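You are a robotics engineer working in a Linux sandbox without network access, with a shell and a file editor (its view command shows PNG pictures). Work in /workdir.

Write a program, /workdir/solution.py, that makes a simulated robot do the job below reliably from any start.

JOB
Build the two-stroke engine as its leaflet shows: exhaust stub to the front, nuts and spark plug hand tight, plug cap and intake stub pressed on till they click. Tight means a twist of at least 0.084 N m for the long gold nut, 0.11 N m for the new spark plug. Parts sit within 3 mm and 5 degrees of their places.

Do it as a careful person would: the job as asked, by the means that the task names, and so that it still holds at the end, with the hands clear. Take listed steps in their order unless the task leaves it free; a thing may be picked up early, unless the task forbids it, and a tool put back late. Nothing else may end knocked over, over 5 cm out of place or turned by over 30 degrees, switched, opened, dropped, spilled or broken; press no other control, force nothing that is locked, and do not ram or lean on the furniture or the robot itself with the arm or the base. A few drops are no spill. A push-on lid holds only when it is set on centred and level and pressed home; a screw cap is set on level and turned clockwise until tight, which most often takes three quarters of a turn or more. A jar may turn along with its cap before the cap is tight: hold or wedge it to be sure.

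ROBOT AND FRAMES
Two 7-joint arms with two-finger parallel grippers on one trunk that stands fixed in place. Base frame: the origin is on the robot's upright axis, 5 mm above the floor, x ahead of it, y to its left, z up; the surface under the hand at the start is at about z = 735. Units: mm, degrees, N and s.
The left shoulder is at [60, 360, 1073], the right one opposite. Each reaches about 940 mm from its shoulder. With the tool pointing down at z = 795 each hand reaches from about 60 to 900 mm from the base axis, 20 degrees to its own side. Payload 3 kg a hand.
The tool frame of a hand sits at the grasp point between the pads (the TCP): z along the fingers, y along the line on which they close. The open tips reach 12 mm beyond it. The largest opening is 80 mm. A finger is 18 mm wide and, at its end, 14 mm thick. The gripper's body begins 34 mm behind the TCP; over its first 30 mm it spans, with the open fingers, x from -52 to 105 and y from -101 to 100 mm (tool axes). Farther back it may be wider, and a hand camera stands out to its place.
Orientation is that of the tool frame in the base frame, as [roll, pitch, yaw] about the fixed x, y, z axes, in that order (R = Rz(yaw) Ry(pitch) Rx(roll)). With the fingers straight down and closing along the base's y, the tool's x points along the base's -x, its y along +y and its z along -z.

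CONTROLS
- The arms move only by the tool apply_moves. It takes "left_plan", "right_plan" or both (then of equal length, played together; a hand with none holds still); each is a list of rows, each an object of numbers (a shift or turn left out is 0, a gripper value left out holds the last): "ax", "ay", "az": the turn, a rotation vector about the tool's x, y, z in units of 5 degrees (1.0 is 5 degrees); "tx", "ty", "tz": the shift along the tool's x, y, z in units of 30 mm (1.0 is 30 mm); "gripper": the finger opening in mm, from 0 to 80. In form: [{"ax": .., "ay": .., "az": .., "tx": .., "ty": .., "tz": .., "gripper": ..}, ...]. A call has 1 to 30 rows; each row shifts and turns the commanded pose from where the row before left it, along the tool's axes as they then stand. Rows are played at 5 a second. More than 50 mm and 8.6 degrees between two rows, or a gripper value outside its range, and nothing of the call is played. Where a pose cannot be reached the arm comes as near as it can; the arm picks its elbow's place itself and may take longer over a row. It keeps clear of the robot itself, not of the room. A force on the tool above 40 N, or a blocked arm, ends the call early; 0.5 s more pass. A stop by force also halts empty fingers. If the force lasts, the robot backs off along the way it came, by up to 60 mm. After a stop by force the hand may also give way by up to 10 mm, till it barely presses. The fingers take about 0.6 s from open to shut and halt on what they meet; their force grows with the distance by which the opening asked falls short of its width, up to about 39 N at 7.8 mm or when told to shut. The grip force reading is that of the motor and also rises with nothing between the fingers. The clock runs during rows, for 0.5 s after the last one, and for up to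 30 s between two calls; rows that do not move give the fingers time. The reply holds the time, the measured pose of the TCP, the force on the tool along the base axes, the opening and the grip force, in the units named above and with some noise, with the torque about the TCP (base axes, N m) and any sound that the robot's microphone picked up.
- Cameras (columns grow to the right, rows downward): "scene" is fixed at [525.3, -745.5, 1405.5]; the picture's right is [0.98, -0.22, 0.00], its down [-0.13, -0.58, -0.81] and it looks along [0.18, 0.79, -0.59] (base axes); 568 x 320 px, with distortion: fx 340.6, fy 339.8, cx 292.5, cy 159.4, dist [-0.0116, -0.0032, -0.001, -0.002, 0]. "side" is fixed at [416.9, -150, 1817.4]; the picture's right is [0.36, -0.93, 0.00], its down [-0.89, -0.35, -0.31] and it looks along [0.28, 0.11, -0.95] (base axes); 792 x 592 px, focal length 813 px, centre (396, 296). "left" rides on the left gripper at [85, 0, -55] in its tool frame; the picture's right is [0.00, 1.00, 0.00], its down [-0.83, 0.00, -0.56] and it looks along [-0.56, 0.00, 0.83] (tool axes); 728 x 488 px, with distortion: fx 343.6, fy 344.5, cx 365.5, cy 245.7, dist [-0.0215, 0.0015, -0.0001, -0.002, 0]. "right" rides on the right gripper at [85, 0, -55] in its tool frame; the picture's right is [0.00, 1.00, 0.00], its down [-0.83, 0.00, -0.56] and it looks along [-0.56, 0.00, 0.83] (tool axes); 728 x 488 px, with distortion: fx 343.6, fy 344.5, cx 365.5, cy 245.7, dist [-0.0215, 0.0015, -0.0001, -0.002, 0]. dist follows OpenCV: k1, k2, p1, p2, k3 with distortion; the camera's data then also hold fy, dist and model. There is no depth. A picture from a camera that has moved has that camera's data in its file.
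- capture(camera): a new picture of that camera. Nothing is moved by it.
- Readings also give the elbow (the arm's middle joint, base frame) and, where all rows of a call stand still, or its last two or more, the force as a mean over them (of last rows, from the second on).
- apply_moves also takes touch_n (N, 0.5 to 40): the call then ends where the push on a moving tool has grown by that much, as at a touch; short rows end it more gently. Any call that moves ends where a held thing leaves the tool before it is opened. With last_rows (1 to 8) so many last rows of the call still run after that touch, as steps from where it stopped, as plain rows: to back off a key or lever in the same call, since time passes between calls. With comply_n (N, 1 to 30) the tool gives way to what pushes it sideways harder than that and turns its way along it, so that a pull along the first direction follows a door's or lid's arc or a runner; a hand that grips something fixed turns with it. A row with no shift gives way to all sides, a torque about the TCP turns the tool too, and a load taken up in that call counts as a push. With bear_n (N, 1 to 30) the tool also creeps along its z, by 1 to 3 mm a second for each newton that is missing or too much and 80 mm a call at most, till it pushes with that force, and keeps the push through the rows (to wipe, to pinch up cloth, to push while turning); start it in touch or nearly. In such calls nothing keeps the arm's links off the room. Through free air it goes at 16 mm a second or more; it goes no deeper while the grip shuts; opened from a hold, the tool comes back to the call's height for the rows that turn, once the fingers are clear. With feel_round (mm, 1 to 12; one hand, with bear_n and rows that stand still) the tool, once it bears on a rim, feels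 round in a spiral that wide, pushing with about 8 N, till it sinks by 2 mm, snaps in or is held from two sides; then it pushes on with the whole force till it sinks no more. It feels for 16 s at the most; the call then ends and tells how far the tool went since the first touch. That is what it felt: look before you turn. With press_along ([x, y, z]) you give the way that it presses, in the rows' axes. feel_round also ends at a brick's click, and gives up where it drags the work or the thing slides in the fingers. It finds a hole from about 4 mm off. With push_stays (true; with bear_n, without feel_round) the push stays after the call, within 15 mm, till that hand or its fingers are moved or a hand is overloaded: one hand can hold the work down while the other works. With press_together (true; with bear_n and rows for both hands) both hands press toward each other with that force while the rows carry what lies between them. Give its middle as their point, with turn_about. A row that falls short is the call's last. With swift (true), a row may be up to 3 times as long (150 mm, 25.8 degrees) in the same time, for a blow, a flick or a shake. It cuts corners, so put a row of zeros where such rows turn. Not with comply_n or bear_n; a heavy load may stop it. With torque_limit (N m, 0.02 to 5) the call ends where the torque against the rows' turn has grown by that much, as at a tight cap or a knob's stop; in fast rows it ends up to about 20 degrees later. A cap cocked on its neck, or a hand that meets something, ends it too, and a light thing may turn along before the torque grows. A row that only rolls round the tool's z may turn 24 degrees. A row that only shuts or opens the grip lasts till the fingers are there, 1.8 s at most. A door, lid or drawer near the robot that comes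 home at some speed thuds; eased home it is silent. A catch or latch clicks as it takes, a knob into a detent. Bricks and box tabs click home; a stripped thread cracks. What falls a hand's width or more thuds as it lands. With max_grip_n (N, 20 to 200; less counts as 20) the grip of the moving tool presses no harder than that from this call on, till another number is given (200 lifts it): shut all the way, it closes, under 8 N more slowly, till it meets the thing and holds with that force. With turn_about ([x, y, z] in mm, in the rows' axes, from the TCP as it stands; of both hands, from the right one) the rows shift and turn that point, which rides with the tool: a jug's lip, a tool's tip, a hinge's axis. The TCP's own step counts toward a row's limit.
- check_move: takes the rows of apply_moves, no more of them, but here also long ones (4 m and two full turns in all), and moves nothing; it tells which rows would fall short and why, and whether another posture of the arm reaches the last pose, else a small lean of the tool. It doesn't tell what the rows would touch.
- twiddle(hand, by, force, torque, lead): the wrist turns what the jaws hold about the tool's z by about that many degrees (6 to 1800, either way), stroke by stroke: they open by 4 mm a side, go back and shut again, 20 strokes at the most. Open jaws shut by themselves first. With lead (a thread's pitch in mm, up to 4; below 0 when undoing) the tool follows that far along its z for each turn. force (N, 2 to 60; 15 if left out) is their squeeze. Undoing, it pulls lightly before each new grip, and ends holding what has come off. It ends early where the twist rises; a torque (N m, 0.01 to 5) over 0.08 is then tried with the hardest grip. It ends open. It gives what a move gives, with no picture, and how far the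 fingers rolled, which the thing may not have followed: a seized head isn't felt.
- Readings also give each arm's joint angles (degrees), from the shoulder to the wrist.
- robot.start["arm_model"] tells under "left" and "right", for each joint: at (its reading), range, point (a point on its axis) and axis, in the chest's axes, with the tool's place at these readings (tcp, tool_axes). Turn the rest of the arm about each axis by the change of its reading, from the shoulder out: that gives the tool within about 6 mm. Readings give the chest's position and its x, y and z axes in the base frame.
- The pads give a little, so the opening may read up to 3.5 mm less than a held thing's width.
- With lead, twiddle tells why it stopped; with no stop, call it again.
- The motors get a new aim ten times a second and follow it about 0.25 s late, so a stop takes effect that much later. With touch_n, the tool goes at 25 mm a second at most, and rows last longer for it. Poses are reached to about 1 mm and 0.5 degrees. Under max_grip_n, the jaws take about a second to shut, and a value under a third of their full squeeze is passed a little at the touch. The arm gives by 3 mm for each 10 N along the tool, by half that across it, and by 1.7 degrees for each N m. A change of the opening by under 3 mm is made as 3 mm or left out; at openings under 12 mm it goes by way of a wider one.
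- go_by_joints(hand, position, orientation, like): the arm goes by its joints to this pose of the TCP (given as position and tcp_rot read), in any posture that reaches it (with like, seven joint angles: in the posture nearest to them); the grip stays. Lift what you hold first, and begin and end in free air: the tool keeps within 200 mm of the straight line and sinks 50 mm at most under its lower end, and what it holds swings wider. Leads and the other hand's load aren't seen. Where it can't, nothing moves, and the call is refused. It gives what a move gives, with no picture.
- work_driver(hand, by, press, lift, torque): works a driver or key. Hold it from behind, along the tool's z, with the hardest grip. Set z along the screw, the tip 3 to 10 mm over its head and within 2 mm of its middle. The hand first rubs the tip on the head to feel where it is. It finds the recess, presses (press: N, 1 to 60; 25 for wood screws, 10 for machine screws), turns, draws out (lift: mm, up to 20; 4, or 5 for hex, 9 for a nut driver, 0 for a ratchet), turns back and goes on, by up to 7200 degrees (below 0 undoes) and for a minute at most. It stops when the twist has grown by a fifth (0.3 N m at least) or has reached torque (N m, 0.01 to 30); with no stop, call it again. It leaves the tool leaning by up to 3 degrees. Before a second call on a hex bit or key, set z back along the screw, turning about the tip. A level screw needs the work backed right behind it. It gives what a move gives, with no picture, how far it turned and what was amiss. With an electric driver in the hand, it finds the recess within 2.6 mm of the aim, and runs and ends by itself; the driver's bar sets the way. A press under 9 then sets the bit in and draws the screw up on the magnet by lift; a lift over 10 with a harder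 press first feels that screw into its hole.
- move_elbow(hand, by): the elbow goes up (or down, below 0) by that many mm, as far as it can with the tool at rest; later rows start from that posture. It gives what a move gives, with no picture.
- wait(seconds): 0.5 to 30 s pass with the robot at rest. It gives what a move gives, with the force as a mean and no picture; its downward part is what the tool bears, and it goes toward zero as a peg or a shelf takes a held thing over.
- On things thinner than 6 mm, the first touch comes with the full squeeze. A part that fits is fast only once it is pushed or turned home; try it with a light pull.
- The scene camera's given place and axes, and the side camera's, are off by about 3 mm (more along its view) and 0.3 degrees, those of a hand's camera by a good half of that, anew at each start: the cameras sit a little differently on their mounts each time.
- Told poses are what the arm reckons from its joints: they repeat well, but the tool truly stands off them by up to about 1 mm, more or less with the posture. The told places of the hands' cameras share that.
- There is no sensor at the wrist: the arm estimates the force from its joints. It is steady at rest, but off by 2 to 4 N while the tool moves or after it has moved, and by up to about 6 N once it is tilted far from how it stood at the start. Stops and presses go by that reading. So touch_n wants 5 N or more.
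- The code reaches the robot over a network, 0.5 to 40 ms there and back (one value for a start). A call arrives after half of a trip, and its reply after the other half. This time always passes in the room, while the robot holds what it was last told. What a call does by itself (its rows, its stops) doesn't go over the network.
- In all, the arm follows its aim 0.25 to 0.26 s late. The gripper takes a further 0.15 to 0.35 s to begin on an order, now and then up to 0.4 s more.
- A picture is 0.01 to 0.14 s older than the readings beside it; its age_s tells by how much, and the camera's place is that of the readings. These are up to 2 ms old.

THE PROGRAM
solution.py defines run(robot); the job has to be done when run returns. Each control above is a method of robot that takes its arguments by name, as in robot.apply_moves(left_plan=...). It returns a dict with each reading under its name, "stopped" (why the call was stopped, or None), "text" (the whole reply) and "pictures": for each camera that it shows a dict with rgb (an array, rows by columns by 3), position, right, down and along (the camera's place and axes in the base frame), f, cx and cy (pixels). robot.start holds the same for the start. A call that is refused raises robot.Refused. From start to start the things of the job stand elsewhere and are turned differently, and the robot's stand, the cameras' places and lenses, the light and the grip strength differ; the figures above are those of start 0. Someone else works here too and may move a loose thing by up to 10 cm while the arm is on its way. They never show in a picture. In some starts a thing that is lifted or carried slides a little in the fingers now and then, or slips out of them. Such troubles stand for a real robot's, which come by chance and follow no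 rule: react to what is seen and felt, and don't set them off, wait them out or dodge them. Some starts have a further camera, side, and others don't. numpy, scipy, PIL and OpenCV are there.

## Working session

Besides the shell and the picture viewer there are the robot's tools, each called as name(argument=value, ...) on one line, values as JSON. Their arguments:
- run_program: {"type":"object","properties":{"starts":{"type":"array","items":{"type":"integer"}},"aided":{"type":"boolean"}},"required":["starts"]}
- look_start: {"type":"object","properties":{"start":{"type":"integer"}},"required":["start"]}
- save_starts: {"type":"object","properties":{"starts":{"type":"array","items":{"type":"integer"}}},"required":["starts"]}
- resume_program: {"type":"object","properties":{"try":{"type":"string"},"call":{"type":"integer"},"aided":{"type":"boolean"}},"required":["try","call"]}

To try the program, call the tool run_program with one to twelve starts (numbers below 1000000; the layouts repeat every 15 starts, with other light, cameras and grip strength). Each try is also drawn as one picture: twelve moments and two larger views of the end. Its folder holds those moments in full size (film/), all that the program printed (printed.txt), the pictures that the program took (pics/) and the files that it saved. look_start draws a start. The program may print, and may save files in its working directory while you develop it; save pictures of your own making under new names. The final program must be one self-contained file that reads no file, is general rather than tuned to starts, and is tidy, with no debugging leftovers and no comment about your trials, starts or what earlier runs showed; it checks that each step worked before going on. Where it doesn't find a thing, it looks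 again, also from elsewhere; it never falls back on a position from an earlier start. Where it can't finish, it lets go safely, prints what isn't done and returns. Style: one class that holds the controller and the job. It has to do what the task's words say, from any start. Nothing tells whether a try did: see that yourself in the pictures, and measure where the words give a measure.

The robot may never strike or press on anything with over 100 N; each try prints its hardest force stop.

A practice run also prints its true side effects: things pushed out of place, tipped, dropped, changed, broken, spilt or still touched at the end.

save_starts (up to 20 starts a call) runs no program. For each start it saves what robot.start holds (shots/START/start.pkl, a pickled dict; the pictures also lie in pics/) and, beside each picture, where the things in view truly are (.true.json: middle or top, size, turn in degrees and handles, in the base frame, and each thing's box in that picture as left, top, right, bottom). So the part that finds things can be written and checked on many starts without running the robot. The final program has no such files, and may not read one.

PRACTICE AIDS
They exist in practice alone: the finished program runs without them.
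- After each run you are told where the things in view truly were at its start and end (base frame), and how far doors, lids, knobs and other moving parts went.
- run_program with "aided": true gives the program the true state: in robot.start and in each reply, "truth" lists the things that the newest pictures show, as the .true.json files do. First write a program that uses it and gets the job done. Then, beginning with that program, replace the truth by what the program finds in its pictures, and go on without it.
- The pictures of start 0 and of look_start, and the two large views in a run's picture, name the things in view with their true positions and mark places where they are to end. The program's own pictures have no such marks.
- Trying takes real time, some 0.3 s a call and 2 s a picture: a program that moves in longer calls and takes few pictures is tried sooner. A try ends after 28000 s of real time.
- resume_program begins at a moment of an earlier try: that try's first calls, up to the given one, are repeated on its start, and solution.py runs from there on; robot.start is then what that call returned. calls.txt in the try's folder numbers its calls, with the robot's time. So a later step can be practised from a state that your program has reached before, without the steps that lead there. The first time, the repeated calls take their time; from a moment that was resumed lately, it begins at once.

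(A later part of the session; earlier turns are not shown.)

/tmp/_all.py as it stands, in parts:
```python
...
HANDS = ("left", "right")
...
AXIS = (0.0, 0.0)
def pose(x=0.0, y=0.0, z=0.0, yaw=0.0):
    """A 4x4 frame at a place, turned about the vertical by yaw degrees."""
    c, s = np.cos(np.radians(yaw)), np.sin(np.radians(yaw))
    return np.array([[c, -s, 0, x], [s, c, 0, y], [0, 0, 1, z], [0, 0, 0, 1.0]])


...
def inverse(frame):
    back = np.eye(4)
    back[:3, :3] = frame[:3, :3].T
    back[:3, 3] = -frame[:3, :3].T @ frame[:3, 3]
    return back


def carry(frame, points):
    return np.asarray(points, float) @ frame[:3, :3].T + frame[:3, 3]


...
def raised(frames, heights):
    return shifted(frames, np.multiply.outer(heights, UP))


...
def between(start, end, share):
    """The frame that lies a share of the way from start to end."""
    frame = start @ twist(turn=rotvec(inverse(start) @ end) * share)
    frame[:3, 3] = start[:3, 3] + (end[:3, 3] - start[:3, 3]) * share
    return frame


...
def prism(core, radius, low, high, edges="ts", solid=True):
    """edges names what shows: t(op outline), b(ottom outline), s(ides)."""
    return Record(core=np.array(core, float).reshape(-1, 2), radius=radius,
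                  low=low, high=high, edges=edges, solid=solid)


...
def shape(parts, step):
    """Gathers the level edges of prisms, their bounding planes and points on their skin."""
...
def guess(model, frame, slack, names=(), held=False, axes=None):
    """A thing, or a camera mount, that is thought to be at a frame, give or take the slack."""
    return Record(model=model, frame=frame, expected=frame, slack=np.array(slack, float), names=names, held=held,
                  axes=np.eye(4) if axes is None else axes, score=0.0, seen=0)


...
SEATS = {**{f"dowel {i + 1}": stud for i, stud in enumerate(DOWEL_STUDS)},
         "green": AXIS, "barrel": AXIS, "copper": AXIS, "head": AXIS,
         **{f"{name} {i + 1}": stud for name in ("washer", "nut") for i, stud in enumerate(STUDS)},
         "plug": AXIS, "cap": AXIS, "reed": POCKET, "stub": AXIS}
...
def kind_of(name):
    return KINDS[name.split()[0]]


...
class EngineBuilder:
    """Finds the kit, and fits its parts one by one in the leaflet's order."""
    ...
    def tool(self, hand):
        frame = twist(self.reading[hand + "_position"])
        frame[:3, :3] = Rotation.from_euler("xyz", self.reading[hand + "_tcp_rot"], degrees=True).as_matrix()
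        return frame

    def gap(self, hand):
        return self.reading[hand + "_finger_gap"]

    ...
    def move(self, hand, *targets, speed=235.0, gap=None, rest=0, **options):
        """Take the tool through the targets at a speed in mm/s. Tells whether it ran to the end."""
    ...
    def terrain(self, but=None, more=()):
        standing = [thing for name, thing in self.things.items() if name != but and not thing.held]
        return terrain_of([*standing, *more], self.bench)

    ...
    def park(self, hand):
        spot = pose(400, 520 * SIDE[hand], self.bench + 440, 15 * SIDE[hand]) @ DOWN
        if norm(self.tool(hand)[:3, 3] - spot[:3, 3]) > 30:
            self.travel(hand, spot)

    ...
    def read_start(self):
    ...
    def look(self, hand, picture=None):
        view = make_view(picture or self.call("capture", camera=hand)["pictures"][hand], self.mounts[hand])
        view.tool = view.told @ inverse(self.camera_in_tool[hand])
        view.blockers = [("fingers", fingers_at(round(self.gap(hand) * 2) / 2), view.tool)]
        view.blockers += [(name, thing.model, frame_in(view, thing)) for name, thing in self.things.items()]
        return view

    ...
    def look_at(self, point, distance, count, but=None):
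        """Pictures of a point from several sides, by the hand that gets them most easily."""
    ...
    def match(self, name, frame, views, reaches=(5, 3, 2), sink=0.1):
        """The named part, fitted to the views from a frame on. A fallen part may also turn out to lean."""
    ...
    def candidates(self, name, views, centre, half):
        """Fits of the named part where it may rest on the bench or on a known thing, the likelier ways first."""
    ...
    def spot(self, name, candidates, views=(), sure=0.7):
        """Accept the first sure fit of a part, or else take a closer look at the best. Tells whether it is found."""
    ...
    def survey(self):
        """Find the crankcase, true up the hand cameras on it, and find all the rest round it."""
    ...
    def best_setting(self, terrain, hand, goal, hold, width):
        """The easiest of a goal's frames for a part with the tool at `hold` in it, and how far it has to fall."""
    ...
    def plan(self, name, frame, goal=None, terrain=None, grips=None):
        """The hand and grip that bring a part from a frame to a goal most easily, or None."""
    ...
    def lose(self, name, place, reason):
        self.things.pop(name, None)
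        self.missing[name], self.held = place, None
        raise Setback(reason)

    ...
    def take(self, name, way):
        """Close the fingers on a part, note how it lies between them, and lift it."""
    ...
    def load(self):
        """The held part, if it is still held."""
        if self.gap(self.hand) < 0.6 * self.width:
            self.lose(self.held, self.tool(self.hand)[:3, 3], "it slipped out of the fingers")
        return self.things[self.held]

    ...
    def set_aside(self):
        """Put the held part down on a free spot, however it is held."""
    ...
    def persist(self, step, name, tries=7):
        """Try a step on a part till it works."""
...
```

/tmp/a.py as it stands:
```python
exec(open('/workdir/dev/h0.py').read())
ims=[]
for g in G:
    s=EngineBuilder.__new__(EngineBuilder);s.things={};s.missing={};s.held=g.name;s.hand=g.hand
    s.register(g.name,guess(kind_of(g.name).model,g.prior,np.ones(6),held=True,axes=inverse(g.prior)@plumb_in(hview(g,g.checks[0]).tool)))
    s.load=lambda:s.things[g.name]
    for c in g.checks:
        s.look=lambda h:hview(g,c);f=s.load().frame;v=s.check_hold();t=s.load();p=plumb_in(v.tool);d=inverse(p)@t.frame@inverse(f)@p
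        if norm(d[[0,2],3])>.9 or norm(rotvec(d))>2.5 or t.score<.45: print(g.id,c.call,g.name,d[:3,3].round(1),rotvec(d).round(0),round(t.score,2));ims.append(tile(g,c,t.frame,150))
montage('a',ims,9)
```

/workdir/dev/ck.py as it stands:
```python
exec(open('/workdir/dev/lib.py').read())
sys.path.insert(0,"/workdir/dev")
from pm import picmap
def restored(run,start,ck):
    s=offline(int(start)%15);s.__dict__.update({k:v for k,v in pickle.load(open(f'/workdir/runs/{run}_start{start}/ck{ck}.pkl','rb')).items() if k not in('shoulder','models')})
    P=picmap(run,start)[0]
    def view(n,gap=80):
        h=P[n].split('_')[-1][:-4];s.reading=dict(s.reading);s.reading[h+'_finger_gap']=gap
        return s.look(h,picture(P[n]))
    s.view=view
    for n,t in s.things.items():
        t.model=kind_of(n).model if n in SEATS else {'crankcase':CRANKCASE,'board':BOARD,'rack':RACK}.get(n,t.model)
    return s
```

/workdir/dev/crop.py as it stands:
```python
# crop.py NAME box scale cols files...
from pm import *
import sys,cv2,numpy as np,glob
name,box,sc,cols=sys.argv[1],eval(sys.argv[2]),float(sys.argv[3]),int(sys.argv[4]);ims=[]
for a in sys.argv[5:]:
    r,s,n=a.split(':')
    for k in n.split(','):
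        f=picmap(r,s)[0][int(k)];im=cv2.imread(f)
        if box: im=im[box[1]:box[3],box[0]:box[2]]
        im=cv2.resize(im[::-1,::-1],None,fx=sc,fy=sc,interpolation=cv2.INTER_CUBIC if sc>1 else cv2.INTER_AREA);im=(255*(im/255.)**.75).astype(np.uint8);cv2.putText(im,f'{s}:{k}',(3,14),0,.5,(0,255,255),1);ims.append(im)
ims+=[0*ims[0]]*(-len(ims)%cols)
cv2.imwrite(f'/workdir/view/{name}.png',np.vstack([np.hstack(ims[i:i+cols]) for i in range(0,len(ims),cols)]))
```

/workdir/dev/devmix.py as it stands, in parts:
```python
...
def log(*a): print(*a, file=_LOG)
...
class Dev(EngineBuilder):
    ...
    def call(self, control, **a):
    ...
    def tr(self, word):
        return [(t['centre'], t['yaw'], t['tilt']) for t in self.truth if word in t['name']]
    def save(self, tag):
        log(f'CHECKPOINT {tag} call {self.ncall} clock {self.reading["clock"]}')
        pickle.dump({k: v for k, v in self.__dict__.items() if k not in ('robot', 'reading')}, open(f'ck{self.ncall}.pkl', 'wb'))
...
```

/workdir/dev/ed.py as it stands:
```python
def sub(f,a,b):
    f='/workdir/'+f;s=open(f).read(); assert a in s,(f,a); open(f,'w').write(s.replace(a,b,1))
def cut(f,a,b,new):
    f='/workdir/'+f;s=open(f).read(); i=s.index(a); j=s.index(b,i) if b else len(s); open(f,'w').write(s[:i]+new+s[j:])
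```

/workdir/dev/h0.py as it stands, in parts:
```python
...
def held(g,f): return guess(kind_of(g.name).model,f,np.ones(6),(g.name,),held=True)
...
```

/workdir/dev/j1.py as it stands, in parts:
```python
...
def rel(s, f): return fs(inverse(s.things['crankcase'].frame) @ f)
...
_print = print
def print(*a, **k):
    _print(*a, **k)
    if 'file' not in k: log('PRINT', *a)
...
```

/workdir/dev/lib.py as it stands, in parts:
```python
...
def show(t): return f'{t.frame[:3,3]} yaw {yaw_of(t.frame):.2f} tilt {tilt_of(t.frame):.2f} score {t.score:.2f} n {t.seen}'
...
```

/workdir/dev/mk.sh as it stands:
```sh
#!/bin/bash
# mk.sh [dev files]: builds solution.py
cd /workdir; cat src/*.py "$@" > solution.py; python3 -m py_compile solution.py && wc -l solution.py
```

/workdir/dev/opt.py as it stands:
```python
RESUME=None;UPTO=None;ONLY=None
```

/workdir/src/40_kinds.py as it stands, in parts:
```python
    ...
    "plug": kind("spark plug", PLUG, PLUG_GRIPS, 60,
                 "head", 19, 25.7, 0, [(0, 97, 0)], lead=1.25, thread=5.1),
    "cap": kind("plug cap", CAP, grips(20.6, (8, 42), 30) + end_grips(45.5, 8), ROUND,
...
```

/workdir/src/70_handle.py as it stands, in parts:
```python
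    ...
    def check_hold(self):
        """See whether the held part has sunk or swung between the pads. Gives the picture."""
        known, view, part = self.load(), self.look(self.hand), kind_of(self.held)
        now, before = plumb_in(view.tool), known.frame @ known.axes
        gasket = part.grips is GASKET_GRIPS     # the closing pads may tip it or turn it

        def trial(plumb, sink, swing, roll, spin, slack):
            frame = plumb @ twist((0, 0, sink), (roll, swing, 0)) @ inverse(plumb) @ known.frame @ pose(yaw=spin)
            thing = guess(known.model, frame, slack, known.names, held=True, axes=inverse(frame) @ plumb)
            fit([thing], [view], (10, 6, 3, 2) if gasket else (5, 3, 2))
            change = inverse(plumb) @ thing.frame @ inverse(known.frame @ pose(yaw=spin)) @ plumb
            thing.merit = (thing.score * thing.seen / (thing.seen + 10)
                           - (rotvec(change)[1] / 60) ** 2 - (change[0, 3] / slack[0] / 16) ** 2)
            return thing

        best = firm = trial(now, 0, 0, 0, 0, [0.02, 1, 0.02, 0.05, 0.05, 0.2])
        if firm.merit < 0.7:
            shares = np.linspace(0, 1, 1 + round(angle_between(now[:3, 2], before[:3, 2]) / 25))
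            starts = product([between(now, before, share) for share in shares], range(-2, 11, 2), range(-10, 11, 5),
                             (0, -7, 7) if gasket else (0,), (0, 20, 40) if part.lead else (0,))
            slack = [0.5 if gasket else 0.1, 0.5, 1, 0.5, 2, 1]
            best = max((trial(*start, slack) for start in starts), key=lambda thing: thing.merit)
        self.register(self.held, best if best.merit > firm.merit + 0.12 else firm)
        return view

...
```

```bash
cd /workdir && export OMP_NUM_THREADS=1; python3 - <<'E'
exec(open('dev/ed.py').read())
sub('src/70_handle.py','''            starts = product([between(now, before, share) for share in shares], range(-2, 11, 2), range(-10, 11, 5),
                             (0, -7, 7) if gasket else (0,), (0, 20, 40) if part.lead else (0,))''','''            starts = product([between(now, before, share) for share in shares], range(-8 if gasket else -2, 11, 2),
                             range(-10, 11, 5), (0, -7, 7) if gasket else (0,), (0, 20, 40) if part.lead else (0,))''')
E
python3 /tmp/a.py | grep -E "copper|green"; grep -h -E "LOSE|TRUE| spot" runs/02[3-8]*/log.txt | cut -c1-200 | head -50; cd dev;  python3 crop.py a "(284,184,444,304)" 2.5 3 028:0:711,714 028:12:125,128,131,134
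```

```text
028:3 303 copper [-0.5 -0.6 -2.7] [-1. -3. -6.] 0.86
028:7 238 copper [-1.3 -0.  -6.9] [6. 2. 3.] 0.87
028:9 214 copper [-0.1  0.  -1.4] [-1.  0. -1.] 0.72
 spot #47 reed False
 LOSE #161 green [665.56  52.3  825.74] [([666.0, 53.0, 842.0], -102.0, 11), ([847.0, 357.0, 751.0], -92.0, 0)]
 LOSE #168 green [665.56  52.3  825.74] [([666.0, 53.0, 842.0], -102.0, 11), ([847.0, 357.0, 751.0], -92.0, 0)]
 spot #178 green False
 spot #223 green False
 TRUE [([666.0, 53.0, 842.0], -102.0, 11), ([847.0, 357.0, 751.0], -92.0, 0)]
 LOSE #231 green [665.56  52.3  825.74] [([666.0, 53.0, 842.0], -102.0, 11), ([847.0, 357.0, 751.0], -92.0, 0)]
 spot #244 green False
 spot #289 green False
 TRUE [([666.0, 53.0, 842.0], -102.0, 11), ([847.0, 357.0, 751.0], -92.0, 0)]
 LOSE #297 green [665.56  52.3  825.74] [([666.0, 53.0, 842.0], -102.0, 11), ([847.0, 357.0, 751.0], -92.0, 0)]
 spot #47 reed False
 spot #56 reed False
 LOSE #148 green [642.62 267.38 838.59] [([643.0, 267.0, 840.0], -77.0, 0), ([623.0, 609.0, 764.0], -69.0, 0)]
 LOSE #155 green [642.62 267.38 838.59] [([643.0, 267.0, 840.0], -77.0, 0), ([623.0, 609.0, 764.0], -69.0, 0)]
 spot #168 green False
 spot #213 green False
 TRUE [([643.0, 267.0, 840.0], -77.0, 0), ([623.0, 609.0, 764.0], -69.0, 0)]
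 LOSE #220 green [642.62 267.38 838.59] [([643.0, 267.0, 840.0], -77.0, 0), ([623.0, 609.0, 764.0], -69.0, 0)]
 spot #233 green False
 spot #278 green False
 TRUE [([643.0, 267.0, 840.0], -77.0, 0), ([623.0, 609.0, 764.0], -69.0, 0)]
 LOSE #285 green [642.62 267.38 838.59] [([643.0, 267.0, 840.0], -77.0, 0), ([623.0, 609.0, 764.0], -69.0, 0)]
 LOSE #162 barrel [449.75  63.99 734.61] [([400.0, 2.0, 766.0], -63.0, 0)]
 spot #172 barrel [408.45   6.2  734.78] yaw -63.13 tilt 0.07 score 0.86 n 1564
 TRUE [([400.0, 2.0, 766.0], -63.0, 0)]
 LOSE #166 green [665.56  52.3  825.74] [([666.0, 52.0, 827.0], -101.0, 0), ([847.0, 357.0, 751.0], -92.0, 0)]
    log(f' LOSE #{s.ncall}', n, a[0], s.tr(kind_of(n).label.split()[-1])); EngineBuilder.lose(s, n, *a)
 spot #53 reed False
 LOSE #127 dowel 1 [709.54  62.96 833.17] [([752.0, -340.0, 749.0], -17.0, 0), ([710.0, 63.0, 841.0], -7.0, 4)]
 spot #56 reed False
 LOSE #92 dowel 1 [676.06 246.33 838.14] [([829.0, 212.0, 755.0], -89.0, 0), ([676.0, 247.0, 845.0], 99.0, 1)]
 LOSE #97 dowel 1 [676.18 246.21 836.18] [([829.0, 212.0, 755.0], -89.0, 0), ([676.0, 247.0, 845.0], 99.0, 1)]
 LOSE #102 dowel 1 [676.21 246.63 834.95] [([829.0, 212.0, 755.0], -89.0, 0), ([676.0, 247.0, 845.0], 99.0, 1)]
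 LOSE #107 dowel 1 [676.07 246.55 837.4 ] [([829.0, 212.0, 755.0], -89.0, 0), ([676.0, 247.0, 845.0], 99.0, 1)]
    log(f' LOSE #{s.ncall}', n, a[0], s.tr(kind_of(n).label.split()[-1])); EngineBuilder.lose(s, n, *a)
 spot #53 reed False
 spot #56 reed False
 LOSE #208 barrel [642.57 267.38 841.31] [([634.0, 265.0, 880.0], -77.0, 2)]
 spot #53 reed False
 LOSE #335 head [671.1  42.9 942.1] [([672.0, 43.0, 891.0], -81.0, 0), ([671.0, 43.0, 905.0], -81.0, 0)]
 LOSE #513 nut 2 [ 679.5 -240.7  799.3] [([695.0, 75.0, 930.0], -123.0, 0), ([678.0, -239.0, 758.0], -77.0, 0), ([689.0, -289.0, 758.0], -78.0, 0), ([700.0, -338.0, 758.0], -78.0, 0)]
 spot #523 nut 2 [ 678.77 -239.28  749.67] yaw 46.71 tilt 0.00 score 0.71 n 506
 TRUE [([695.0, 75.0, 930.0], -123.0, 0), ([678.0, -239.0, 758.0], -77.0, 0), ([689.0, -289.0, 758.0], -78.0, 0), ([700.0, -338.0, 758.0], -78.0, 0)]
 LOSE #656 plug [ 744.  -131.6  902.3] [([755.0, -159.0, 782.0], -72.0, 0)]
 spot #665 plug [ 755.85 -158.99  749.5 ] yaw 47.55 tilt 0.00 score 0.71 n 563
 TRUE [([755.0, -159.0, 782.0], -72.0, 0)]
 LOSE #677 plug [ 755.6 -159.8  828.4] [([756.0, -159.0, 782.0], -73.0, 0)]
 spot #686 plug [ 755.89 -158.82  749.57] yaw 44.97 tilt 0.00 score 0.73 n 682
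 TRUE [([756.0, -159.0, 782.0], -73.0, 0)]
```

View /workdir/view/a.png

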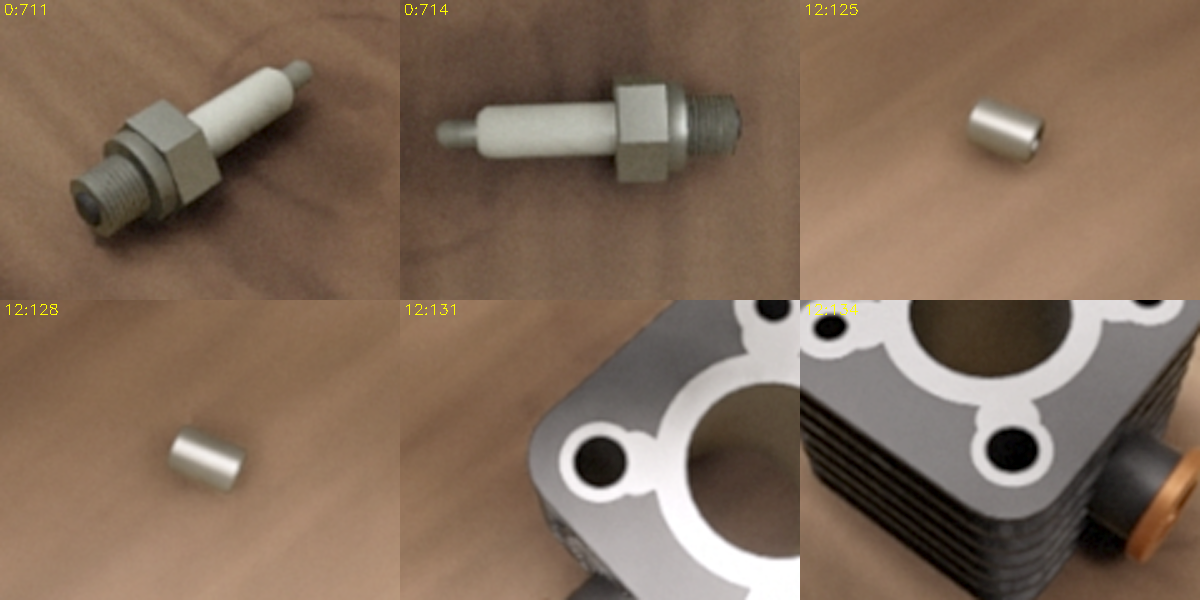

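```bash
cd /workdir && export OMP_NUM_THREADS=1; python3 - <<'E'
exec(open('dev/ed.py').read())
sub('src/40_kinds.py','[(0, 97, 0)], lead=1.25','[(0, 90, 0), (0, 97, 0)], lead=1.25')
E
cat > /tmp/a.py <<'E'
exec(open('/workdir/dev/ck.py').read())
for run,st,ck,name,a,b in(('028','0',699,'plug',(702,705,708),(711,714)),('028','12',112,'dowel 1',(116,119,122),(125,128))):
    s=restored(run,st,ck);V=[s.view(n) for n in a];C=[s.view(n) for n in b];t0=time.time()
    T=sorted(s.candidates(name,V,s.missing[name][:2],(170,170)),key=lambda t:-t.score);print(time.time()-t0,s.bench)
    for t in T[:5]: print(show(t))
    t=s.match(name,T[0].frame,C,(8,4,2));print('close',show(t))
E
python3 /tmp/a.py; python3 -c "
import json;print(json.load(open('/workdir/runs/013_start0/truth.json'))[-1])"; cat runs/028_start11/printed.txt | tail; grep -h -E "LOSE|TRUE| spot" runs/028_start11/log.txt | cut -c1-200
```

```text
7.187857627868652 735.5067802842321
[774.11 -59.59 749.06] yaw -165.01 tilt 97.00 score 0.57 n 655
[764.55 -63.28 747.18] yaw 67.45 tilt 90.00 score 0.39 n 648
[759.07 -52.91 747.18] yaw 13.45 tilt 90.00 score 0.34 n 673
[745.36 -72.98 754.98] yaw -175.88 tilt 90.00 score 0.34 n 681
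[854.66 -40.08 749.06] yaw 25.46 tilt 97.00 score 0.30 n 699
close [775.03 -59.3  747.07] yaw 111.74 tilt 90.10 score 0.67 n 441
2.777503728866577 745.0635884058241
[414.11 270.14 777.73] yaw 9.51 tilt 75.29 score 0.42 n 221
[643.38 142.27 842.36] yaw -26.02 tilt 90.00 score 0.41 n 105
[485.6  218.07 750.36] yaw 47.37 tilt 90.00 score 0.41 n 307
[393.1   80.42 812.31] yaw -10.34 tilt 90.00 score 0.38 n 309
[378.32  77.94 812.31] yaw 12.36 tilt 90.00 score 0.36 n 309
close [415.25 273.33 777.74] yaw 9.33 tilt 75.29 score 0.33 n 172
{'name': 'new spark plug', 'centre': [799.0, -265.0, 774.0], 'size': [21.0, 24.0, 66.0], 'yaw': -78.0, 'tilt': 0, 'foot_top_z': [742.0, 807.0]}
The dowel: it slipped out of the fingers.
The washer: it slipped out of the fingers.
The washer: it had to be put aside.
The spark plug: it slipped out of the fingers.
The plug cap: it slipped out of the fingers.
fitted 18
 spot #48 reed False
 LOSE #103 dowel 1 [613.4 -82.8 950.6] [([827.0, -193.0, 753.0], -73.0, 0), ([611.0, 24.0, 753.0], 63.0, 0)]
 spot #118 dowel 1 [611.18  24.14 745.86] yaw 0.00 tilt 0.00 score 0.81 n 214
 TRUE [([827.0, -193.0, 753.0], -73.0, 0), ([611.0, 24.0, 753.0], 63.0, 0)]
 LOSE #363 washer 1 [ 657.6 -234.2  963.3] [([422.0, -260.0, 752.0], 146.0, 42), ([550.0, -419.0, 770.0], -100.0, 0), ([541.0, -468.0, 770.0], -100.0, 0), ([532.0, -517.0, 770.0], -100.0, 0)]
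 spot #394 washer 1 False
 spot #443 washer 1 [ 419.97 -262.11  745.75] yaw -0.00 tilt 0.00 score 0.92 n 443
 TRUE [([420.0, -262.0, 747.0], 151.0, 0), ([550.0, -419.0, 770.0], -100.0, 0), ([541.0, -468.0, 770.0], -100.0, 0), ([532.0, -517.0, 770.0], -100.0, 0)]
 LOSE #522 washer 2 [568.8   8.6 792.8] [([714.0, -157.0, 930.0], 163.0, 0), ([569.0, 9.0, 747.0], -110.0, 0), ([541.0, -468.0, 770.0], -100.0, 0), ([532.0, -517.0, 770.0], -100.0, 0)]
 spot #532 washer 2 [568.52   8.46 745.76] yaw -0.00 tilt 0.00 score 0.88 n 338
 TRUE [([714.0, -157.0, 930.0], 163.0, 0), ([569.0, 9.0, 747.0], -110.0, 0), ([541.0, -468.0, 770.0], -100.0, 0), ([532.0, -517.0, 770.0], -100.0, 0)]
 LOSE #788 plug [ 601.3 -478.4  832.3] [([600.0, -478.0, 785.0], -102.0, 0)]
 spot #804 plug [ 599.92 -478.14  760.18] yaw 22.29 tilt 0.01 score 0.59 n 416
 TRUE [([600.0, -478.0, 785.0], -102.0, 0)]
 LOSE #853 cap [ 647.3 -534.7  827.3] []
 spot #863 cap [ 646.48 -534.89  760.48] yaw 0.00 tilt 0.00 score 0.87 n 346
 TRUE []
```

```bash
cd /workdir && cat > dev/d1.py <<'E'

def near_truth(s, n):
    word = {'green': 'green', 'copper': 'copper', 'head': 'finned head', 'plug': 'spark', 'cap': 'zzz', 'stub': 'zzz'}.get(n, kind_of(n).label.split()[-1])
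    known = [carry(t.frame, t.model.middle) for k, t in s.things.items() if k != n and k in SEATS] + s.gone
    return [t for t in s.tr(word) if min(norm(np.array(t[0]) - k) for k in known) > 8]
def local_search(s, n):
    place = s.missing[n]; s.save('search ' + n)
    views = s.look_at(np.append(place[:2], s.bench), 330, 3); T = near_truth(s, n)
    ok = s.spot(n, s.candidates(n, views, place[:2], (170, 170)))
    if not T: s.call('capture', camera='scene'); T = near_truth(s, n)
    mid = carry(s.things[n].frame, kind_of(n).model.middle) if ok else None
    log('FALLEN', n, 'from', place, 'true', T, 'found', mid, ok and show(s.things[n]))
    if T and (not ok or norm(mid - T[0][0]) > 6):
        s.look_at(np.array(T[0][0]), 190, 2); log(f'CLOSE #{s.ncall}'); s.things.pop(n, None); ok = False
        s.gone.append(np.array(T[0][0])); r = kind_of(n).model.radius
        s.things['junk ' + n] = guess(shape([prism(AXIS, float(r), -float(r), float(min(r, 20)))], 10), pose(*T[0][0]), np.ones(6))
    if not ok: raise RuntimeError('not found')
Dev.search = local_search
def run(robot):
    s = Dev(robot); s.gone = []; s.read_start(); s.survey()
    rng = np.random.default_rng(int(abs(robot.start['left_position'][0]) * 10) + SEED); t0 = time.time()
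    for n in ['plug', 'cap', 'stub', 'reed', 'dowel 1', 'nut 1', 'washer 1', rng.choice(['green', 'copper']), 'dowel 2', 'head']:
        n = str(n)
        if time.time() - t0 > 2400: break
        try:
            if n in s.missing: continue
            seat = Record(frames=s.things['crankcase'].frame @ pose(*SEATS[n], 100 if n in ('reed', 'stub') else 200) @ kind_of(n).seat_turns, depth=0, drop=8, base=None, least_drop=0)
            way = s.plan(n, s.things[n].frame, seat)
            if not way or way.cost > 14: continue
            s.take(n, way); held = s.load()
            st = s.best_setting(s.terrain(), s.hand, seat, inverse(held.frame), s.width)
            route = s.route(s.terrain(), s.hand, s.tool(s.hand), raised(st.frame, 16) @ inverse(held.frame), s.gap(s.hand), held)
            k = int(len(route) * rng.uniform(.3, .9)); s.move(s.hand, *route[:k + 1]); s.move(s.hand, *route[k:], gap=min(80, s.width + 5))
            log('DROP', n, rel(s, route[k])); s.move(s.hand, rest=5)
            with suppress(Setback): EngineBuilder.lose(s, n, route[min(k + 2, len(route) - 1)][:3, 3], '')
            s.persist(s.fetch, n, tries=3)
            for _ in range(2):
                if abs(s.things[n].frame[2, 2]) < .9 or (s.things[n].frame[2, 2] < 0 and not kind_of(n).two_ended): s.persist(s.fetch, n, tries=2)
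            s.look(s.hand); log('RESULT ok', n, show(s.things[n]), near_truth(s, n))
        except Exception as e:
            log('RESULT fail', n, repr(e) if isinstance(e, (Setback, RuntimeError)) else traceback.format_exc())
            with suppress(Exception):
                if s.held: s.set_aside()
    for h in HANDS: s.park(h)
def print(*a, **k):
    _print(*(() if k else ('PRINT',)), *a, file=_LOG)
SEED = 0
E
dev/mk.sh dev/devmix.py dev/opt.py dev/j1.py dev/d1.py
```

```text
1841 solution.py
```

run_program(starts=[1,2,3,5,6,7,8,9,13,14], aided=true)

```text
start 1: the program ran to its end; ended at 621 s after 369 calls; force stops 0; side effects: none; picture: runs/029_start1/film.png
truly, at the start (base frame, mm): green base gasket middle [508.0, 292.0, 747.0], turned -76.0 degrees; copper head gasket middle [614.0, 319.0, 747.0], turned -76.0 degrees; finned cylinder barrel middle [802.0, -56.0, 761.0], turned -16.0 degrees; small finned head middle [747.0, 176.0, 743.0], turned -92.0 degrees; hollow dowel middle [944.0, -315.0, 738.0], turned 164.0 degrees; hollow dowel middle [836.0, -405.0, 738.0], turned -125.0 degrees; thick black washer middle [715.0, -199.0, 755.0], turned -76.0 degrees; thick black washer middle [727.0, -247.0, 755.0], turned -76.0 degrees; thick black washer middle [738.0, -296.0, 755.0], turned -76.0 degrees; thick black washer middle [750.0, -344.0, 755.0], turned -76.0 degrees; reed valve middle [480.0, -157.0, 747.0], turned -177.0 degrees; long gold nut middle [664.0, -211.0, 753.0], turned -76.0 degrees; long gold nut middle [676.0, -260.0, 753.0], turned -76.0 degrees; long gold nut middle [688.0, -308.0, 753.0], turned -76.0 degrees; long gold nut middle [700.0, -357.0, 753.0], turned -76.0 degrees; new spark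 plug middle [797.0, -282.0, 770.0], turned -76.0 degrees
truly, at the end (base frame, mm): green base gasket middle [616.0, 104.0, 736.0], turned -74.0 degrees; copper head gasket middle [614.0, 319.0, 747.0], turned -76.0 degrees; finned cylinder barrel middle [802.0, -56.0, 761.0], turned -16.0 degrees; small finned head middle [756.0, 171.0, 743.0], turned 33.0 degrees; hollow dowel middle [944.0, -315.0, 738.0], turned 164.0 degrees; hollow dowel middle [721.0, -59.0, 746.0], turned -88.0 degrees; thick black washer middle [701.0, -34.0, 824.0], turned -89.0 degrees; thick black washer middle [726.0, -247.0, 755.0], turned -76.0 degrees; thick black washer middle [737.0, -296.0, 755.0], turned -76.0 degrees; thick black washer middle [750.0, -344.0, 755.0], turned -76.0 degrees; reed valve middle [491.0, -62.0, 741.0], turned -114.0 degrees; long gold nut middle [691.0, 1.0, 881.0], turned -53.0 degrees; long gold nut middle [676.0, -259.0, 753.0], turned -76.0 degrees; long gold nut middle [688.0, -308.0, 753.0], turned -76.0 degrees; long gold nut middle [700.0, -357.0, 753.0], turned -76.0 degrees; new spark plug middle [514.0, 132.0, 763.0], turned -30.0 degrees

start 2: the program ran to its end; ended at 674 s after 397 calls; force stops 3, the hardest at 48 N; side effects: va roller was pushed out of place; picture: runs/029_start2/film.png
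truly, at the start (base frame, mm): green base gasket middle [550.0, 398.0, 758.0], turned -78.0 degrees; copper head gasket middle [658.0, 421.0, 758.0], turned -78.0 degrees; finned cylinder barrel middle [543.0, 139.0, 773.0], turned 119.0 degrees; small finned head middle [680.0, 280.0, 755.0], turned -52.0 degrees; hollow dowel middle [752.0, -340.0, 749.0], turned -17.0 degrees; hollow dowel middle [776.0, 82.0, 749.0], turned -141.0 degrees; thick black washer middle [708.0, -104.0, 766.0], turned -74.0 degrees; thick black washer middle [722.0, -152.0, 766.0], turned -74.0 degrees; thick black washer middle [736.0, -200.0, 766.0], turned -74.0 degrees; thick black washer middle [749.0, -248.0, 766.0], turned -74.0 degrees; reed valve middle [509.0, -18.0, 758.0], turned -26.0 degrees; long gold nut middle [658.0, -118.0, 765.0], turned -74.0 degrees; long gold nut middle [672.0, -166.0, 765.0], turned -74.0 degrees; long gold nut middle [686.0, -214.0, 765.0], turned -74.0 degrees; long gold nut middle [699.0, -262.0, 765.0], turned -74.0 degrees; new spark plug middle [793.0, -183.0, 781.0], turned -74.0 degrees
truly, at the end (base frame, mm): green base gasket middle [623.0, 482.0, 756.0], turned 63.0 degrees; copper head gasket middle [632.0, 378.0, 755.0], turned -88.0 degrees; finned cylinder barrel middle [543.0, 139.0, 773.0], turned 119.0 degrees; small finned head middle [472.0, 483.0, 761.0], turned -175.0 degrees; hollow dowel middle [544.0, -51.0, 749.0], turned 52.0 degrees; hollow dowel middle [776.0, 82.0, 749.0], turned -141.0 degrees; thick black washer middle [708.0, -104.0, 766.0], turned -74.0 degrees; thick black washer middle [722.0, -152.0, 766.0], turned -74.0 degrees; thick black washer middle [736.0, -200.0, 766.0], turned -74.0 degrees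; thick black washer middle [749.0, -248.0, 766.0], turned -74.0 degrees; reed valve middle [564.0, -87.0, 759.0], turned -26.0 degrees; long gold nut middle [697.0, 118.0, 943.0], turned -62.0 degrees; long gold nut middle [672.0, -166.0, 765.0], turned -74.0 degrees; long gold nut middle [686.0, -214.0, 765.0], turned -74.0 degrees; long gold nut middle [699.0, -262.0, 765.0], turned -74.0 degrees; new spark plug middle [706.0, -58.0, 752.0], turned -82.0 degrees

start 3: the program ran to its end; ended at 509 s after 305 calls; force stops 0; side effects: none; picture: runs/029_start3/film.png
truly, at the start (base frame, mm): green base gasket middle [813.0, 275.0, 764.0], turned -98.0 degrees; copper head gasket middle [922.0, 260.0, 764.0], turned -98.0 degrees; finned cylinder barrel middle [524.0, 114.0, 778.0], turned 118.0 degrees; small finned head middle [764.0, 159.0, 760.0], turned -80.0 degrees; hollow dowel middle [751.0, -31.0, 755.0], turned 75.0 degrees; hollow dowel middle [537.0, -33.0, 755.0], turned 10.0 degrees; thick black washer middle [535.0, -197.0, 772.0], turned -97.0 degrees; thick black washer middle [530.0, -246.0, 772.0], turned -97.0 degrees; thick black washer middle [524.0, -296.0, 772.0], turned -97.0 degrees; thick black washer middle [518.0, -346.0, 772.0], turned -97.0 degrees; reed valve middle [829.0, -116.0, 764.0], turned -110.0 degrees; long gold nut middle [484.0, -191.0, 770.0], turned -96.0 degrees; long gold nut middle [478.0, -240.0, 770.0], turned -97.0 degrees; long gold nut middle [472.0, -290.0, 770.0], turned -97.0 degrees; long gold nut middle [466.0, -340.0, 770.0], turned -97.0 degrees; new spark plug middle [583.0, -303.0, 787.0], turned -97.0 degrees
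truly, at the end (base frame, mm):

start 5: the program ran to its end; ended at 662 s after 385 calls; force stops 0; side effects: te head on the floor; picture: runs/029_start5/film.png
truly, at the start (base frame, mm): green base gasket middle [630.0, 527.0, 764.0], turned -91.0 degrees; copper head gasket middle [740.0, 526.0, 764.0], turned -91.0 degrees; finned cylinder barrel middle [730.0, 396.0, 778.0], turned 89.0 degrees; small finned head middle [499.0, 226.0, 760.0], turned 70.0 degrees; hollow dowel middle [819.0, 152.0, 755.0], turned -17.0 degrees; hollow dowel middle [796.0, 194.0, 755.0], turned -142.0 degrees; thick black washer middle [637.0, -36.0, 772.0], turned -87.0 degrees; thick black washer middle [640.0, -86.0, 772.0], turned -87.0 degrees; thick black washer middle [643.0, -136.0, 772.0], turned -87.0 degrees; thick black washer middle [646.0, -186.0, 772.0], turned -87.0 degrees; reed valve middle [526.0, 97.0, 764.0], turned 128.0 degrees; long gold nut middle [585.0, -39.0, 770.0], turned -87.0 degrees; long gold nut middle [588.0, -89.0, 770.0], turned -87.0 degrees; long gold nut middle [591.0, -139.0, 770.0], turned -87.0 degrees; long gold nut middle [594.0, -189.0, 770.0], turned -87.0 degrees; new spark plug middle [703.0, -133.0, 786.0], turned -87.0 degrees
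truly, at the end (base frame, mm): green base gasket middle [628.0, 360.0, 748.0], turned -102.0 degrees; copper head gasket middle [740.0, 526.0, 764.0], turned -91.0 degrees; finned cylinder barrel middle [730.0, 396.0, 778.0], turned 89.0 degrees; small finned head middle [648.0, 494.0, 20.0], turned -154.0 degrees; hollow dowel middle [819.0, 152.0, 755.0], turned -17.0 degrees; hollow dowel middle [706.0, 201.0, 763.0], turned -3.0 degrees; thick black washer middle [665.0, 110.0, 792.0], turned -74.0 degrees; thick black washer middle [640.0, -86.0, 772.0], turned -87.0 degrees; thick black washer middle [642.0, -135.0, 772.0], turned -87.0 degrees; thick black washer middle [646.0, -186.0, 772.0], turned -87.0 degrees; reed valve middle [494.0, 84.0, 758.0], turned -122.0 degrees; long gold nut middle [514.0, 339.0, 756.0], turned 30.0 degrees; long gold nut middle [588.0, -89.0, 770.0], turned -87.0 degrees; long gold nut middle [591.0, -139.0, 770.0], turned -87.0 degrees; long gold nut middle [594.0, -189.0, 770.0], turned -87.0 degrees; new spark plug middle [664.0, -117.0, 772.0], turned 158.0 degrees

start 6: the program ran to its end; ended at 778 s after 482 calls; force stops 0; side effects: none; picture: runs/029_start6/film.png
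truly, at the start (base frame, mm): green base gasket middle [598.0, 447.0, 761.0], turned -81.0 degrees; copper head gasket middle [707.0, 464.0, 761.0], turned -81.0 degrees; finned cylinder barrel middle [753.0, 184.0, 776.0], turned 115.0 degrees; small finned head middle [614.0, 320.0, 758.0], turned -66.0 degrees; hollow dowel middle [636.0, -287.0, 752.0], turned 61.0 degrees; hollow dowel middle [524.0, 100.0, 752.0], turned 124.0 degrees; thick black washer middle [590.0, -43.0, 769.0], turned -85.0 degrees; thick black washer middle [594.0, -93.0, 769.0], turned -85.0 degrees; thick black washer middle [598.0, -143.0, 769.0], turned -85.0 degrees; thick black washer middle [602.0, -193.0, 769.0], turned -85.0 degrees; reed valve middle [821.0, -122.0, 761.0], turned -126.0 degrees; long gold nut middle [538.0, -47.0, 768.0], turned -85.0 degrees; long gold nut middle [542.0, -97.0, 768.0], turned -85.0 degrees; long gold nut middle [546.0, -147.0, 768.0], turned -85.0 degrees; long gold nut middle [551.0, -197.0, 768.0], turned -85.0 degrees; new spark plug middle [658.0, -138.0, 784.0], turned -85.0 degrees
truly, at the end (base frame, mm):

start 7: the program ran to its end; ended at 866 s after 531 calls; force stops 0; side effects: te head is still touched; picture: runs/029_start7/film.png
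truly, at the start (base frame, mm): green base gasket middle [566.0, 525.0, 750.0], turned -76.0 degrees; copper head gasket middle [673.0, 552.0, 750.0], turned -76.0 degrees; finned cylinder barrel middle [359.0, 296.0, 764.0], turned 155.0 degrees; small finned head middle [687.0, 384.0, 746.0], turned 69.0 degrees; hollow dowel middle [784.0, 168.0, 741.0], turned -154.0 degrees; hollow dowel middle [812.0, 97.0, 741.0], turned 101.0 degrees; thick black washer middle [628.0, 17.0, 758.0], turned -93.0 degrees; thick black washer middle [625.0, -33.0, 758.0], turned -93.0 degrees; thick black washer middle [623.0, -83.0, 758.0], turned -93.0 degrees; thick black washer middle [620.0, -133.0, 758.0], turned -93.0 degrees; reed valve middle [750.0, 274.0, 750.0], turned 17.0 degrees; long gold nut middle [576.0, 20.0, 756.0], turned -93.0 degrees; long gold nut middle [573.0, -30.0, 756.0], turned -93.0 degrees; long gold nut middle [571.0, -80.0, 756.0], turned -93.0 degrees; long gold nut middle [568.0, -130.0, 756.0], turned -93.0 degrees; new spark plug middle [682.0, -86.0, 773.0], turned -93.0 degrees
truly, at the end (base frame, mm): green base gasket middle [604.0, 309.0, 740.0], turned 99.0 degrees; copper head gasket middle [673.0, 552.0, 750.0], turned -76.0 degrees; finned cylinder barrel middle [359.0, 296.0, 764.0], turned 155.0 degrees; small finned head middle [208.0, 175.0, 752.0], turned 1.0 degrees; hollow dowel middle [581.0, 255.0, 746.0], turned 111.0 degrees; hollow dowel middle [478.0, 217.0, 741.0], turned 70.0 degrees; thick black washer middle [443.0, 148.0, 735.0], turned -73.0 degrees; thick black washer middle [625.0, -33.0, 758.0], turned -93.0 degrees; thick black washer middle [623.0, -83.0, 758.0], turned -93.0 degrees; thick black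 washer middle [620.0, -133.0, 758.0], turned -93.0 degrees; reed valve middle [453.0, 58.0, 744.0], turned 159.0 degrees; long gold nut middle [452.0, 335.0, 742.0], turned 30.0 degrees; long gold nut middle [573.0, -30.0, 756.0], turned -93.0 degrees; long gold nut middle [571.0, -80.0, 756.0], turned -93.0 degrees; long gold nut middle [568.0, -130.0, 756.0], turned -93.0 degrees; new spark plug middle [657.0, 79.0, 747.0], turned 7.0 degrees

start 8: the program ran to its end; ended at 888 s after 540 calls; force stops 0; side effects: none; picture: runs/029_start8/film.png
truly, at the start (base frame, mm): green base gasket middle [520.0, 569.0, 764.0], turned -69.0 degrees; copper head gasket middle [623.0, 609.0, 764.0], turned -69.0 degrees; finned cylinder barrel middle [482.0, 413.0, 779.0], turned -5.0 degrees; small finned head middle [635.0, 455.0, 761.0], turned -86.0 degrees; hollow dowel middle [829.0, 212.0, 755.0], turned -89.0 degrees; hollow dowel middle [504.0, 241.0, 755.0], turned 112.0 degrees; thick black washer middle [680.0, 78.0, 772.0], turned -73.0 degrees; thick black washer middle [694.0, 30.0, 772.0], turned -73.0 degrees; thick black washer middle [709.0, -18.0, 772.0], turned -73.0 degrees; thick black washer middle [724.0, -65.0, 772.0], turned -73.0 degrees; reed valve middle [538.0, -4.0, 764.0], turned -79.0 degrees; long gold nut middle [630.0, 63.0, 771.0], turned -73.0 degrees; long gold nut middle [645.0, 15.0, 771.0], turned -73.0 degrees; long gold nut middle [659.0, -33.0, 771.0], turned -73.0 degrees; long gold nut middle [674.0, -81.0, 771.0], turned -73.0 degrees; new spark plug middle [766.0, 0.0, 787.0], turned -73.0 degrees
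truly, at the end (base frame, mm): green base gasket middle [520.0, 570.0, 764.0], turned -68.0 degrees; copper head gasket middle [633.0, 393.0, 765.0], turned 94.0 degrees; finned cylinder barrel middle [482.0, 413.0, 779.0], turned -5.0 degrees; small finned head middle [635.0, 455.0, 761.0], turned -86.0 degrees; hollow dowel middle [444.0, 303.0, 755.0], turned 162.0 degrees; hollow dowel middle [474.0, 202.0, 753.0], turned -135.0 degrees; thick black washer middle [784.0, 347.0, 755.0], turned 90.0 degrees; thick black washer middle [694.0, 30.0, 772.0], turned -73.0 degrees; thick black washer middle [709.0, -18.0, 772.0], turned -73.0 degrees; thick black washer middle [724.0, -65.0, 772.0], turned -73.0 degrees; reed valve middle [518.0, -5.0, 764.0], turned -89.0 degrees; long gold nut middle [503.0, 276.0, 757.0], turned 0.0 degrees; long gold nut middle [645.0, 15.0, 771.0], turned -73.0 degrees; long gold nut middle [659.0, -33.0, 771.0], turned -73.0 degrees; long gold nut middle [674.0, -81.0, 771.0], turned -73.0 degrees; new spark plug middle [602.0, 157.0, 761.0], turned -72.0 degrees

start 9: the program ran to its end; ended at 842 s after 528 calls; force stops 0; side effects: none; picture: runs/029_start9/film.png
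truly, at the start (base frame, mm): green base gasket middle [598.0, 283.0, 766.0], turned -71.0 degrees; copper head gasket middle [702.0, 318.0, 766.0], turned -71.0 degrees; finned cylinder barrel middle [784.0, 69.0, 780.0], turned -136.0 degrees; small finned head middle [521.0, 125.0, 762.0], turned 34.0 degrees; hollow dowel middle [534.0, -112.0, 757.0], turned 146.0 degrees; hollow dowel middle [541.0, -141.0, 757.0], turned 152.0 degrees; thick black washer middle [672.0, -192.0, 774.0], turned -81.0 degrees; thick black washer middle [680.0, -241.0, 774.0], turned -81.0 degrees; thick black washer middle [688.0, -290.0, 774.0], turned -81.0 degrees; thick black washer middle [697.0, -339.0, 774.0], turned -81.0 degrees; reed valve middle [556.0, -57.0, 766.0], turned 71.0 degrees; long gold nut middle [621.0, -200.0, 772.0], turned -80.0 degrees; long gold nut middle [629.0, -249.0, 772.0], turned -81.0 degrees; long gold nut middle [637.0, -299.0, 772.0], turned -81.0 degrees; long gold nut middle [645.0, -348.0, 772.0], turned -81.0 degrees; new spark plug middle [747.0, -280.0, 789.0], turned -81.0 degrees
truly, at the end (base frame, mm): green base gasket middle [635.0, 28.0, 832.0], turned -69.0 degrees; copper head gasket middle [702.0, 318.0, 766.0], turned -71.0 degrees; finned cylinder barrel middle [784.0, 69.0, 780.0], turned -136.0 degrees; small finned head middle [340.0, 219.0, 762.0], turned -8.0 degrees; hollow dowel middle [581.0, -85.0, 757.0], turned 145.0 degrees; hollow dowel middle [586.0, -111.0, 757.0], turned 157.0 degrees; thick black washer middle [518.0, -267.0, 751.0], turned -174.0 degrees; thick black washer middle [680.0, -241.0, 774.0], turned -81.0 degrees; thick black washer middle [688.0, -290.0, 774.0], turned -81.0 degrees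; thick black washer middle [697.0, -340.0, 774.0], turned -81.0 degrees; reed valve middle [485.0, -28.0, 766.0], turned -150.0 degrees; long gold nut middle [489.0, -189.0, 758.0], turned 60.0 degrees; long gold nut middle [629.0, -250.0, 772.0], turned -81.0 degrees; long gold nut middle [637.0, -299.0, 772.0], turned -81.0 degrees; long gold nut middle [645.0, -348.0, 772.0], turned -81.0 degrees; new spark plug middle [756.0, -131.0, 760.0], turned -63.0 degrees

start 13: the program ran to its end; ended at 1057 s after 618 calls; force stops 0; side effects: none; picture: runs/029_start13/film.png
truly, at the start (base frame, mm): green base gasket middle [811.0, 339.0, 765.0], turned -107.0 degrees; copper head gasket middle [916.0, 306.0, 765.0], turned -107.0 degrees; finned cylinder barrel middle [513.0, 217.0, 779.0], turned -71.0 degrees; small finned head middle [701.0, 199.0, 761.0], turned 124.0 degrees; hollow dowel middle [490.0, -173.0, 756.0], turned 31.0 degrees; hollow dowel middle [750.0, -409.0, 756.0], turned 25.0 degrees; thick black washer middle [636.0, -174.0, 773.0], turned -100.0 degrees; thick black washer middle [627.0, -223.0, 773.0], turned -100.0 degrees; thick black washer middle [618.0, -272.0, 773.0], turned -100.0 degrees; thick black washer middle [609.0, -322.0, 773.0], turned -100.0 degrees; reed valve middle [840.0, -346.0, 765.0], turned 108.0 degrees; long gold nut middle [585.0, -164.0, 771.0], turned -100.0 degrees; long gold nut middle [576.0, -214.0, 771.0], turned -100.0 degrees; long gold nut middle [567.0, -263.0, 771.0], turned -100.0 degrees; long gold nut middle [558.0, -312.0, 771.0], turned -100.0 degrees; new spark plug middle [677.0, -283.0, 788.0], turned -100.0 degrees
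truly, at the end (base frame, mm): green base gasket middle [811.0, 339.0, 765.0], turned -107.0 degrees; copper head gasket middle [846.0, 70.0, 749.0], turned -10.0 degrees; finned cylinder barrel middle [513.0, 217.0, 779.0], turned -71.0 degrees; small finned head middle [688.0, 122.0, 768.0], turned -167.0 degrees; hollow dowel middle [522.0, 47.0, 753.0], turned 135.0 degrees; hollow dowel middle [429.0, -216.0, 756.0], turned 56.0 degrees; thick black washer middle [740.0, 4.0, 750.0], turned 25.0 degrees; thick black washer middle [627.0, -225.0, 773.0], turned -102.0 degrees; thick black washer middle [617.0, -274.0, 773.0], turned -100.0 degrees; thick black washer middle [608.0, -323.0, 773.0], turned -100.0 degrees; reed valve middle [656.0, -205.0, 779.0], turned 17.0 degrees; long gold nut middle [493.0, -69.0, 755.0], turned -110.0 degrees; long gold nut middle [576.0, -216.0, 771.0], turned -100.0 degrees; long gold nut middle [566.0, -265.0, 771.0], turned -100.0 degrees; long gold nut middle [557.0, -314.0, 771.0], turned -100.0 degrees; new spark plug middle [651.0, -44.0, 824.0], turned -14.0 degrees

start 14: the program ran to its end; ended at 653 s after 384 calls; force stops 0; side effects: none; picture: runs/029_start14/film.png
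truly, at the start (base frame, mm): green base gasket middle [579.0, 506.0, 759.0], turned -81.0 degrees; copper head gasket middle [688.0, 524.0, 759.0], turned -81.0 degrees; finned cylinder barrel middle [397.0, 303.0, 773.0], turned 134.0 degrees; small finned head middle [669.0, 387.0, 755.0], turned -167.0 degrees; hollow dowel middle [533.0, -100.0, 750.0], turned -158.0 degrees; hollow dowel middle [568.0, 37.0, 747.0], turned 113.0 degrees; thick black washer middle [657.0, -30.0, 767.0], turned -90.0 degrees; thick black washer middle [657.0, -80.0, 767.0], turned -90.0 degrees; thick black washer middle [657.0, -130.0, 767.0], turned -90.0 degrees; thick black washer middle [657.0, -180.0, 767.0], turned -90.0 degrees; reed valve middle [501.0, 121.0, 759.0], turned 81.0 degrees; long gold nut middle [605.0, -30.0, 765.0], turned -90.0 degrees; long gold nut middle [605.0, -80.0, 765.0], turned -90.0 degrees; long gold nut middle [605.0, -130.0, 765.0], turned -90.0 degrees; long gold nut middle [605.0, -180.0, 765.0], turned -90.0 degrees; new spark plug middle [717.0, -130.0, 781.0], turned -90.0 degrees
truly, at the end (base frame, mm):
```

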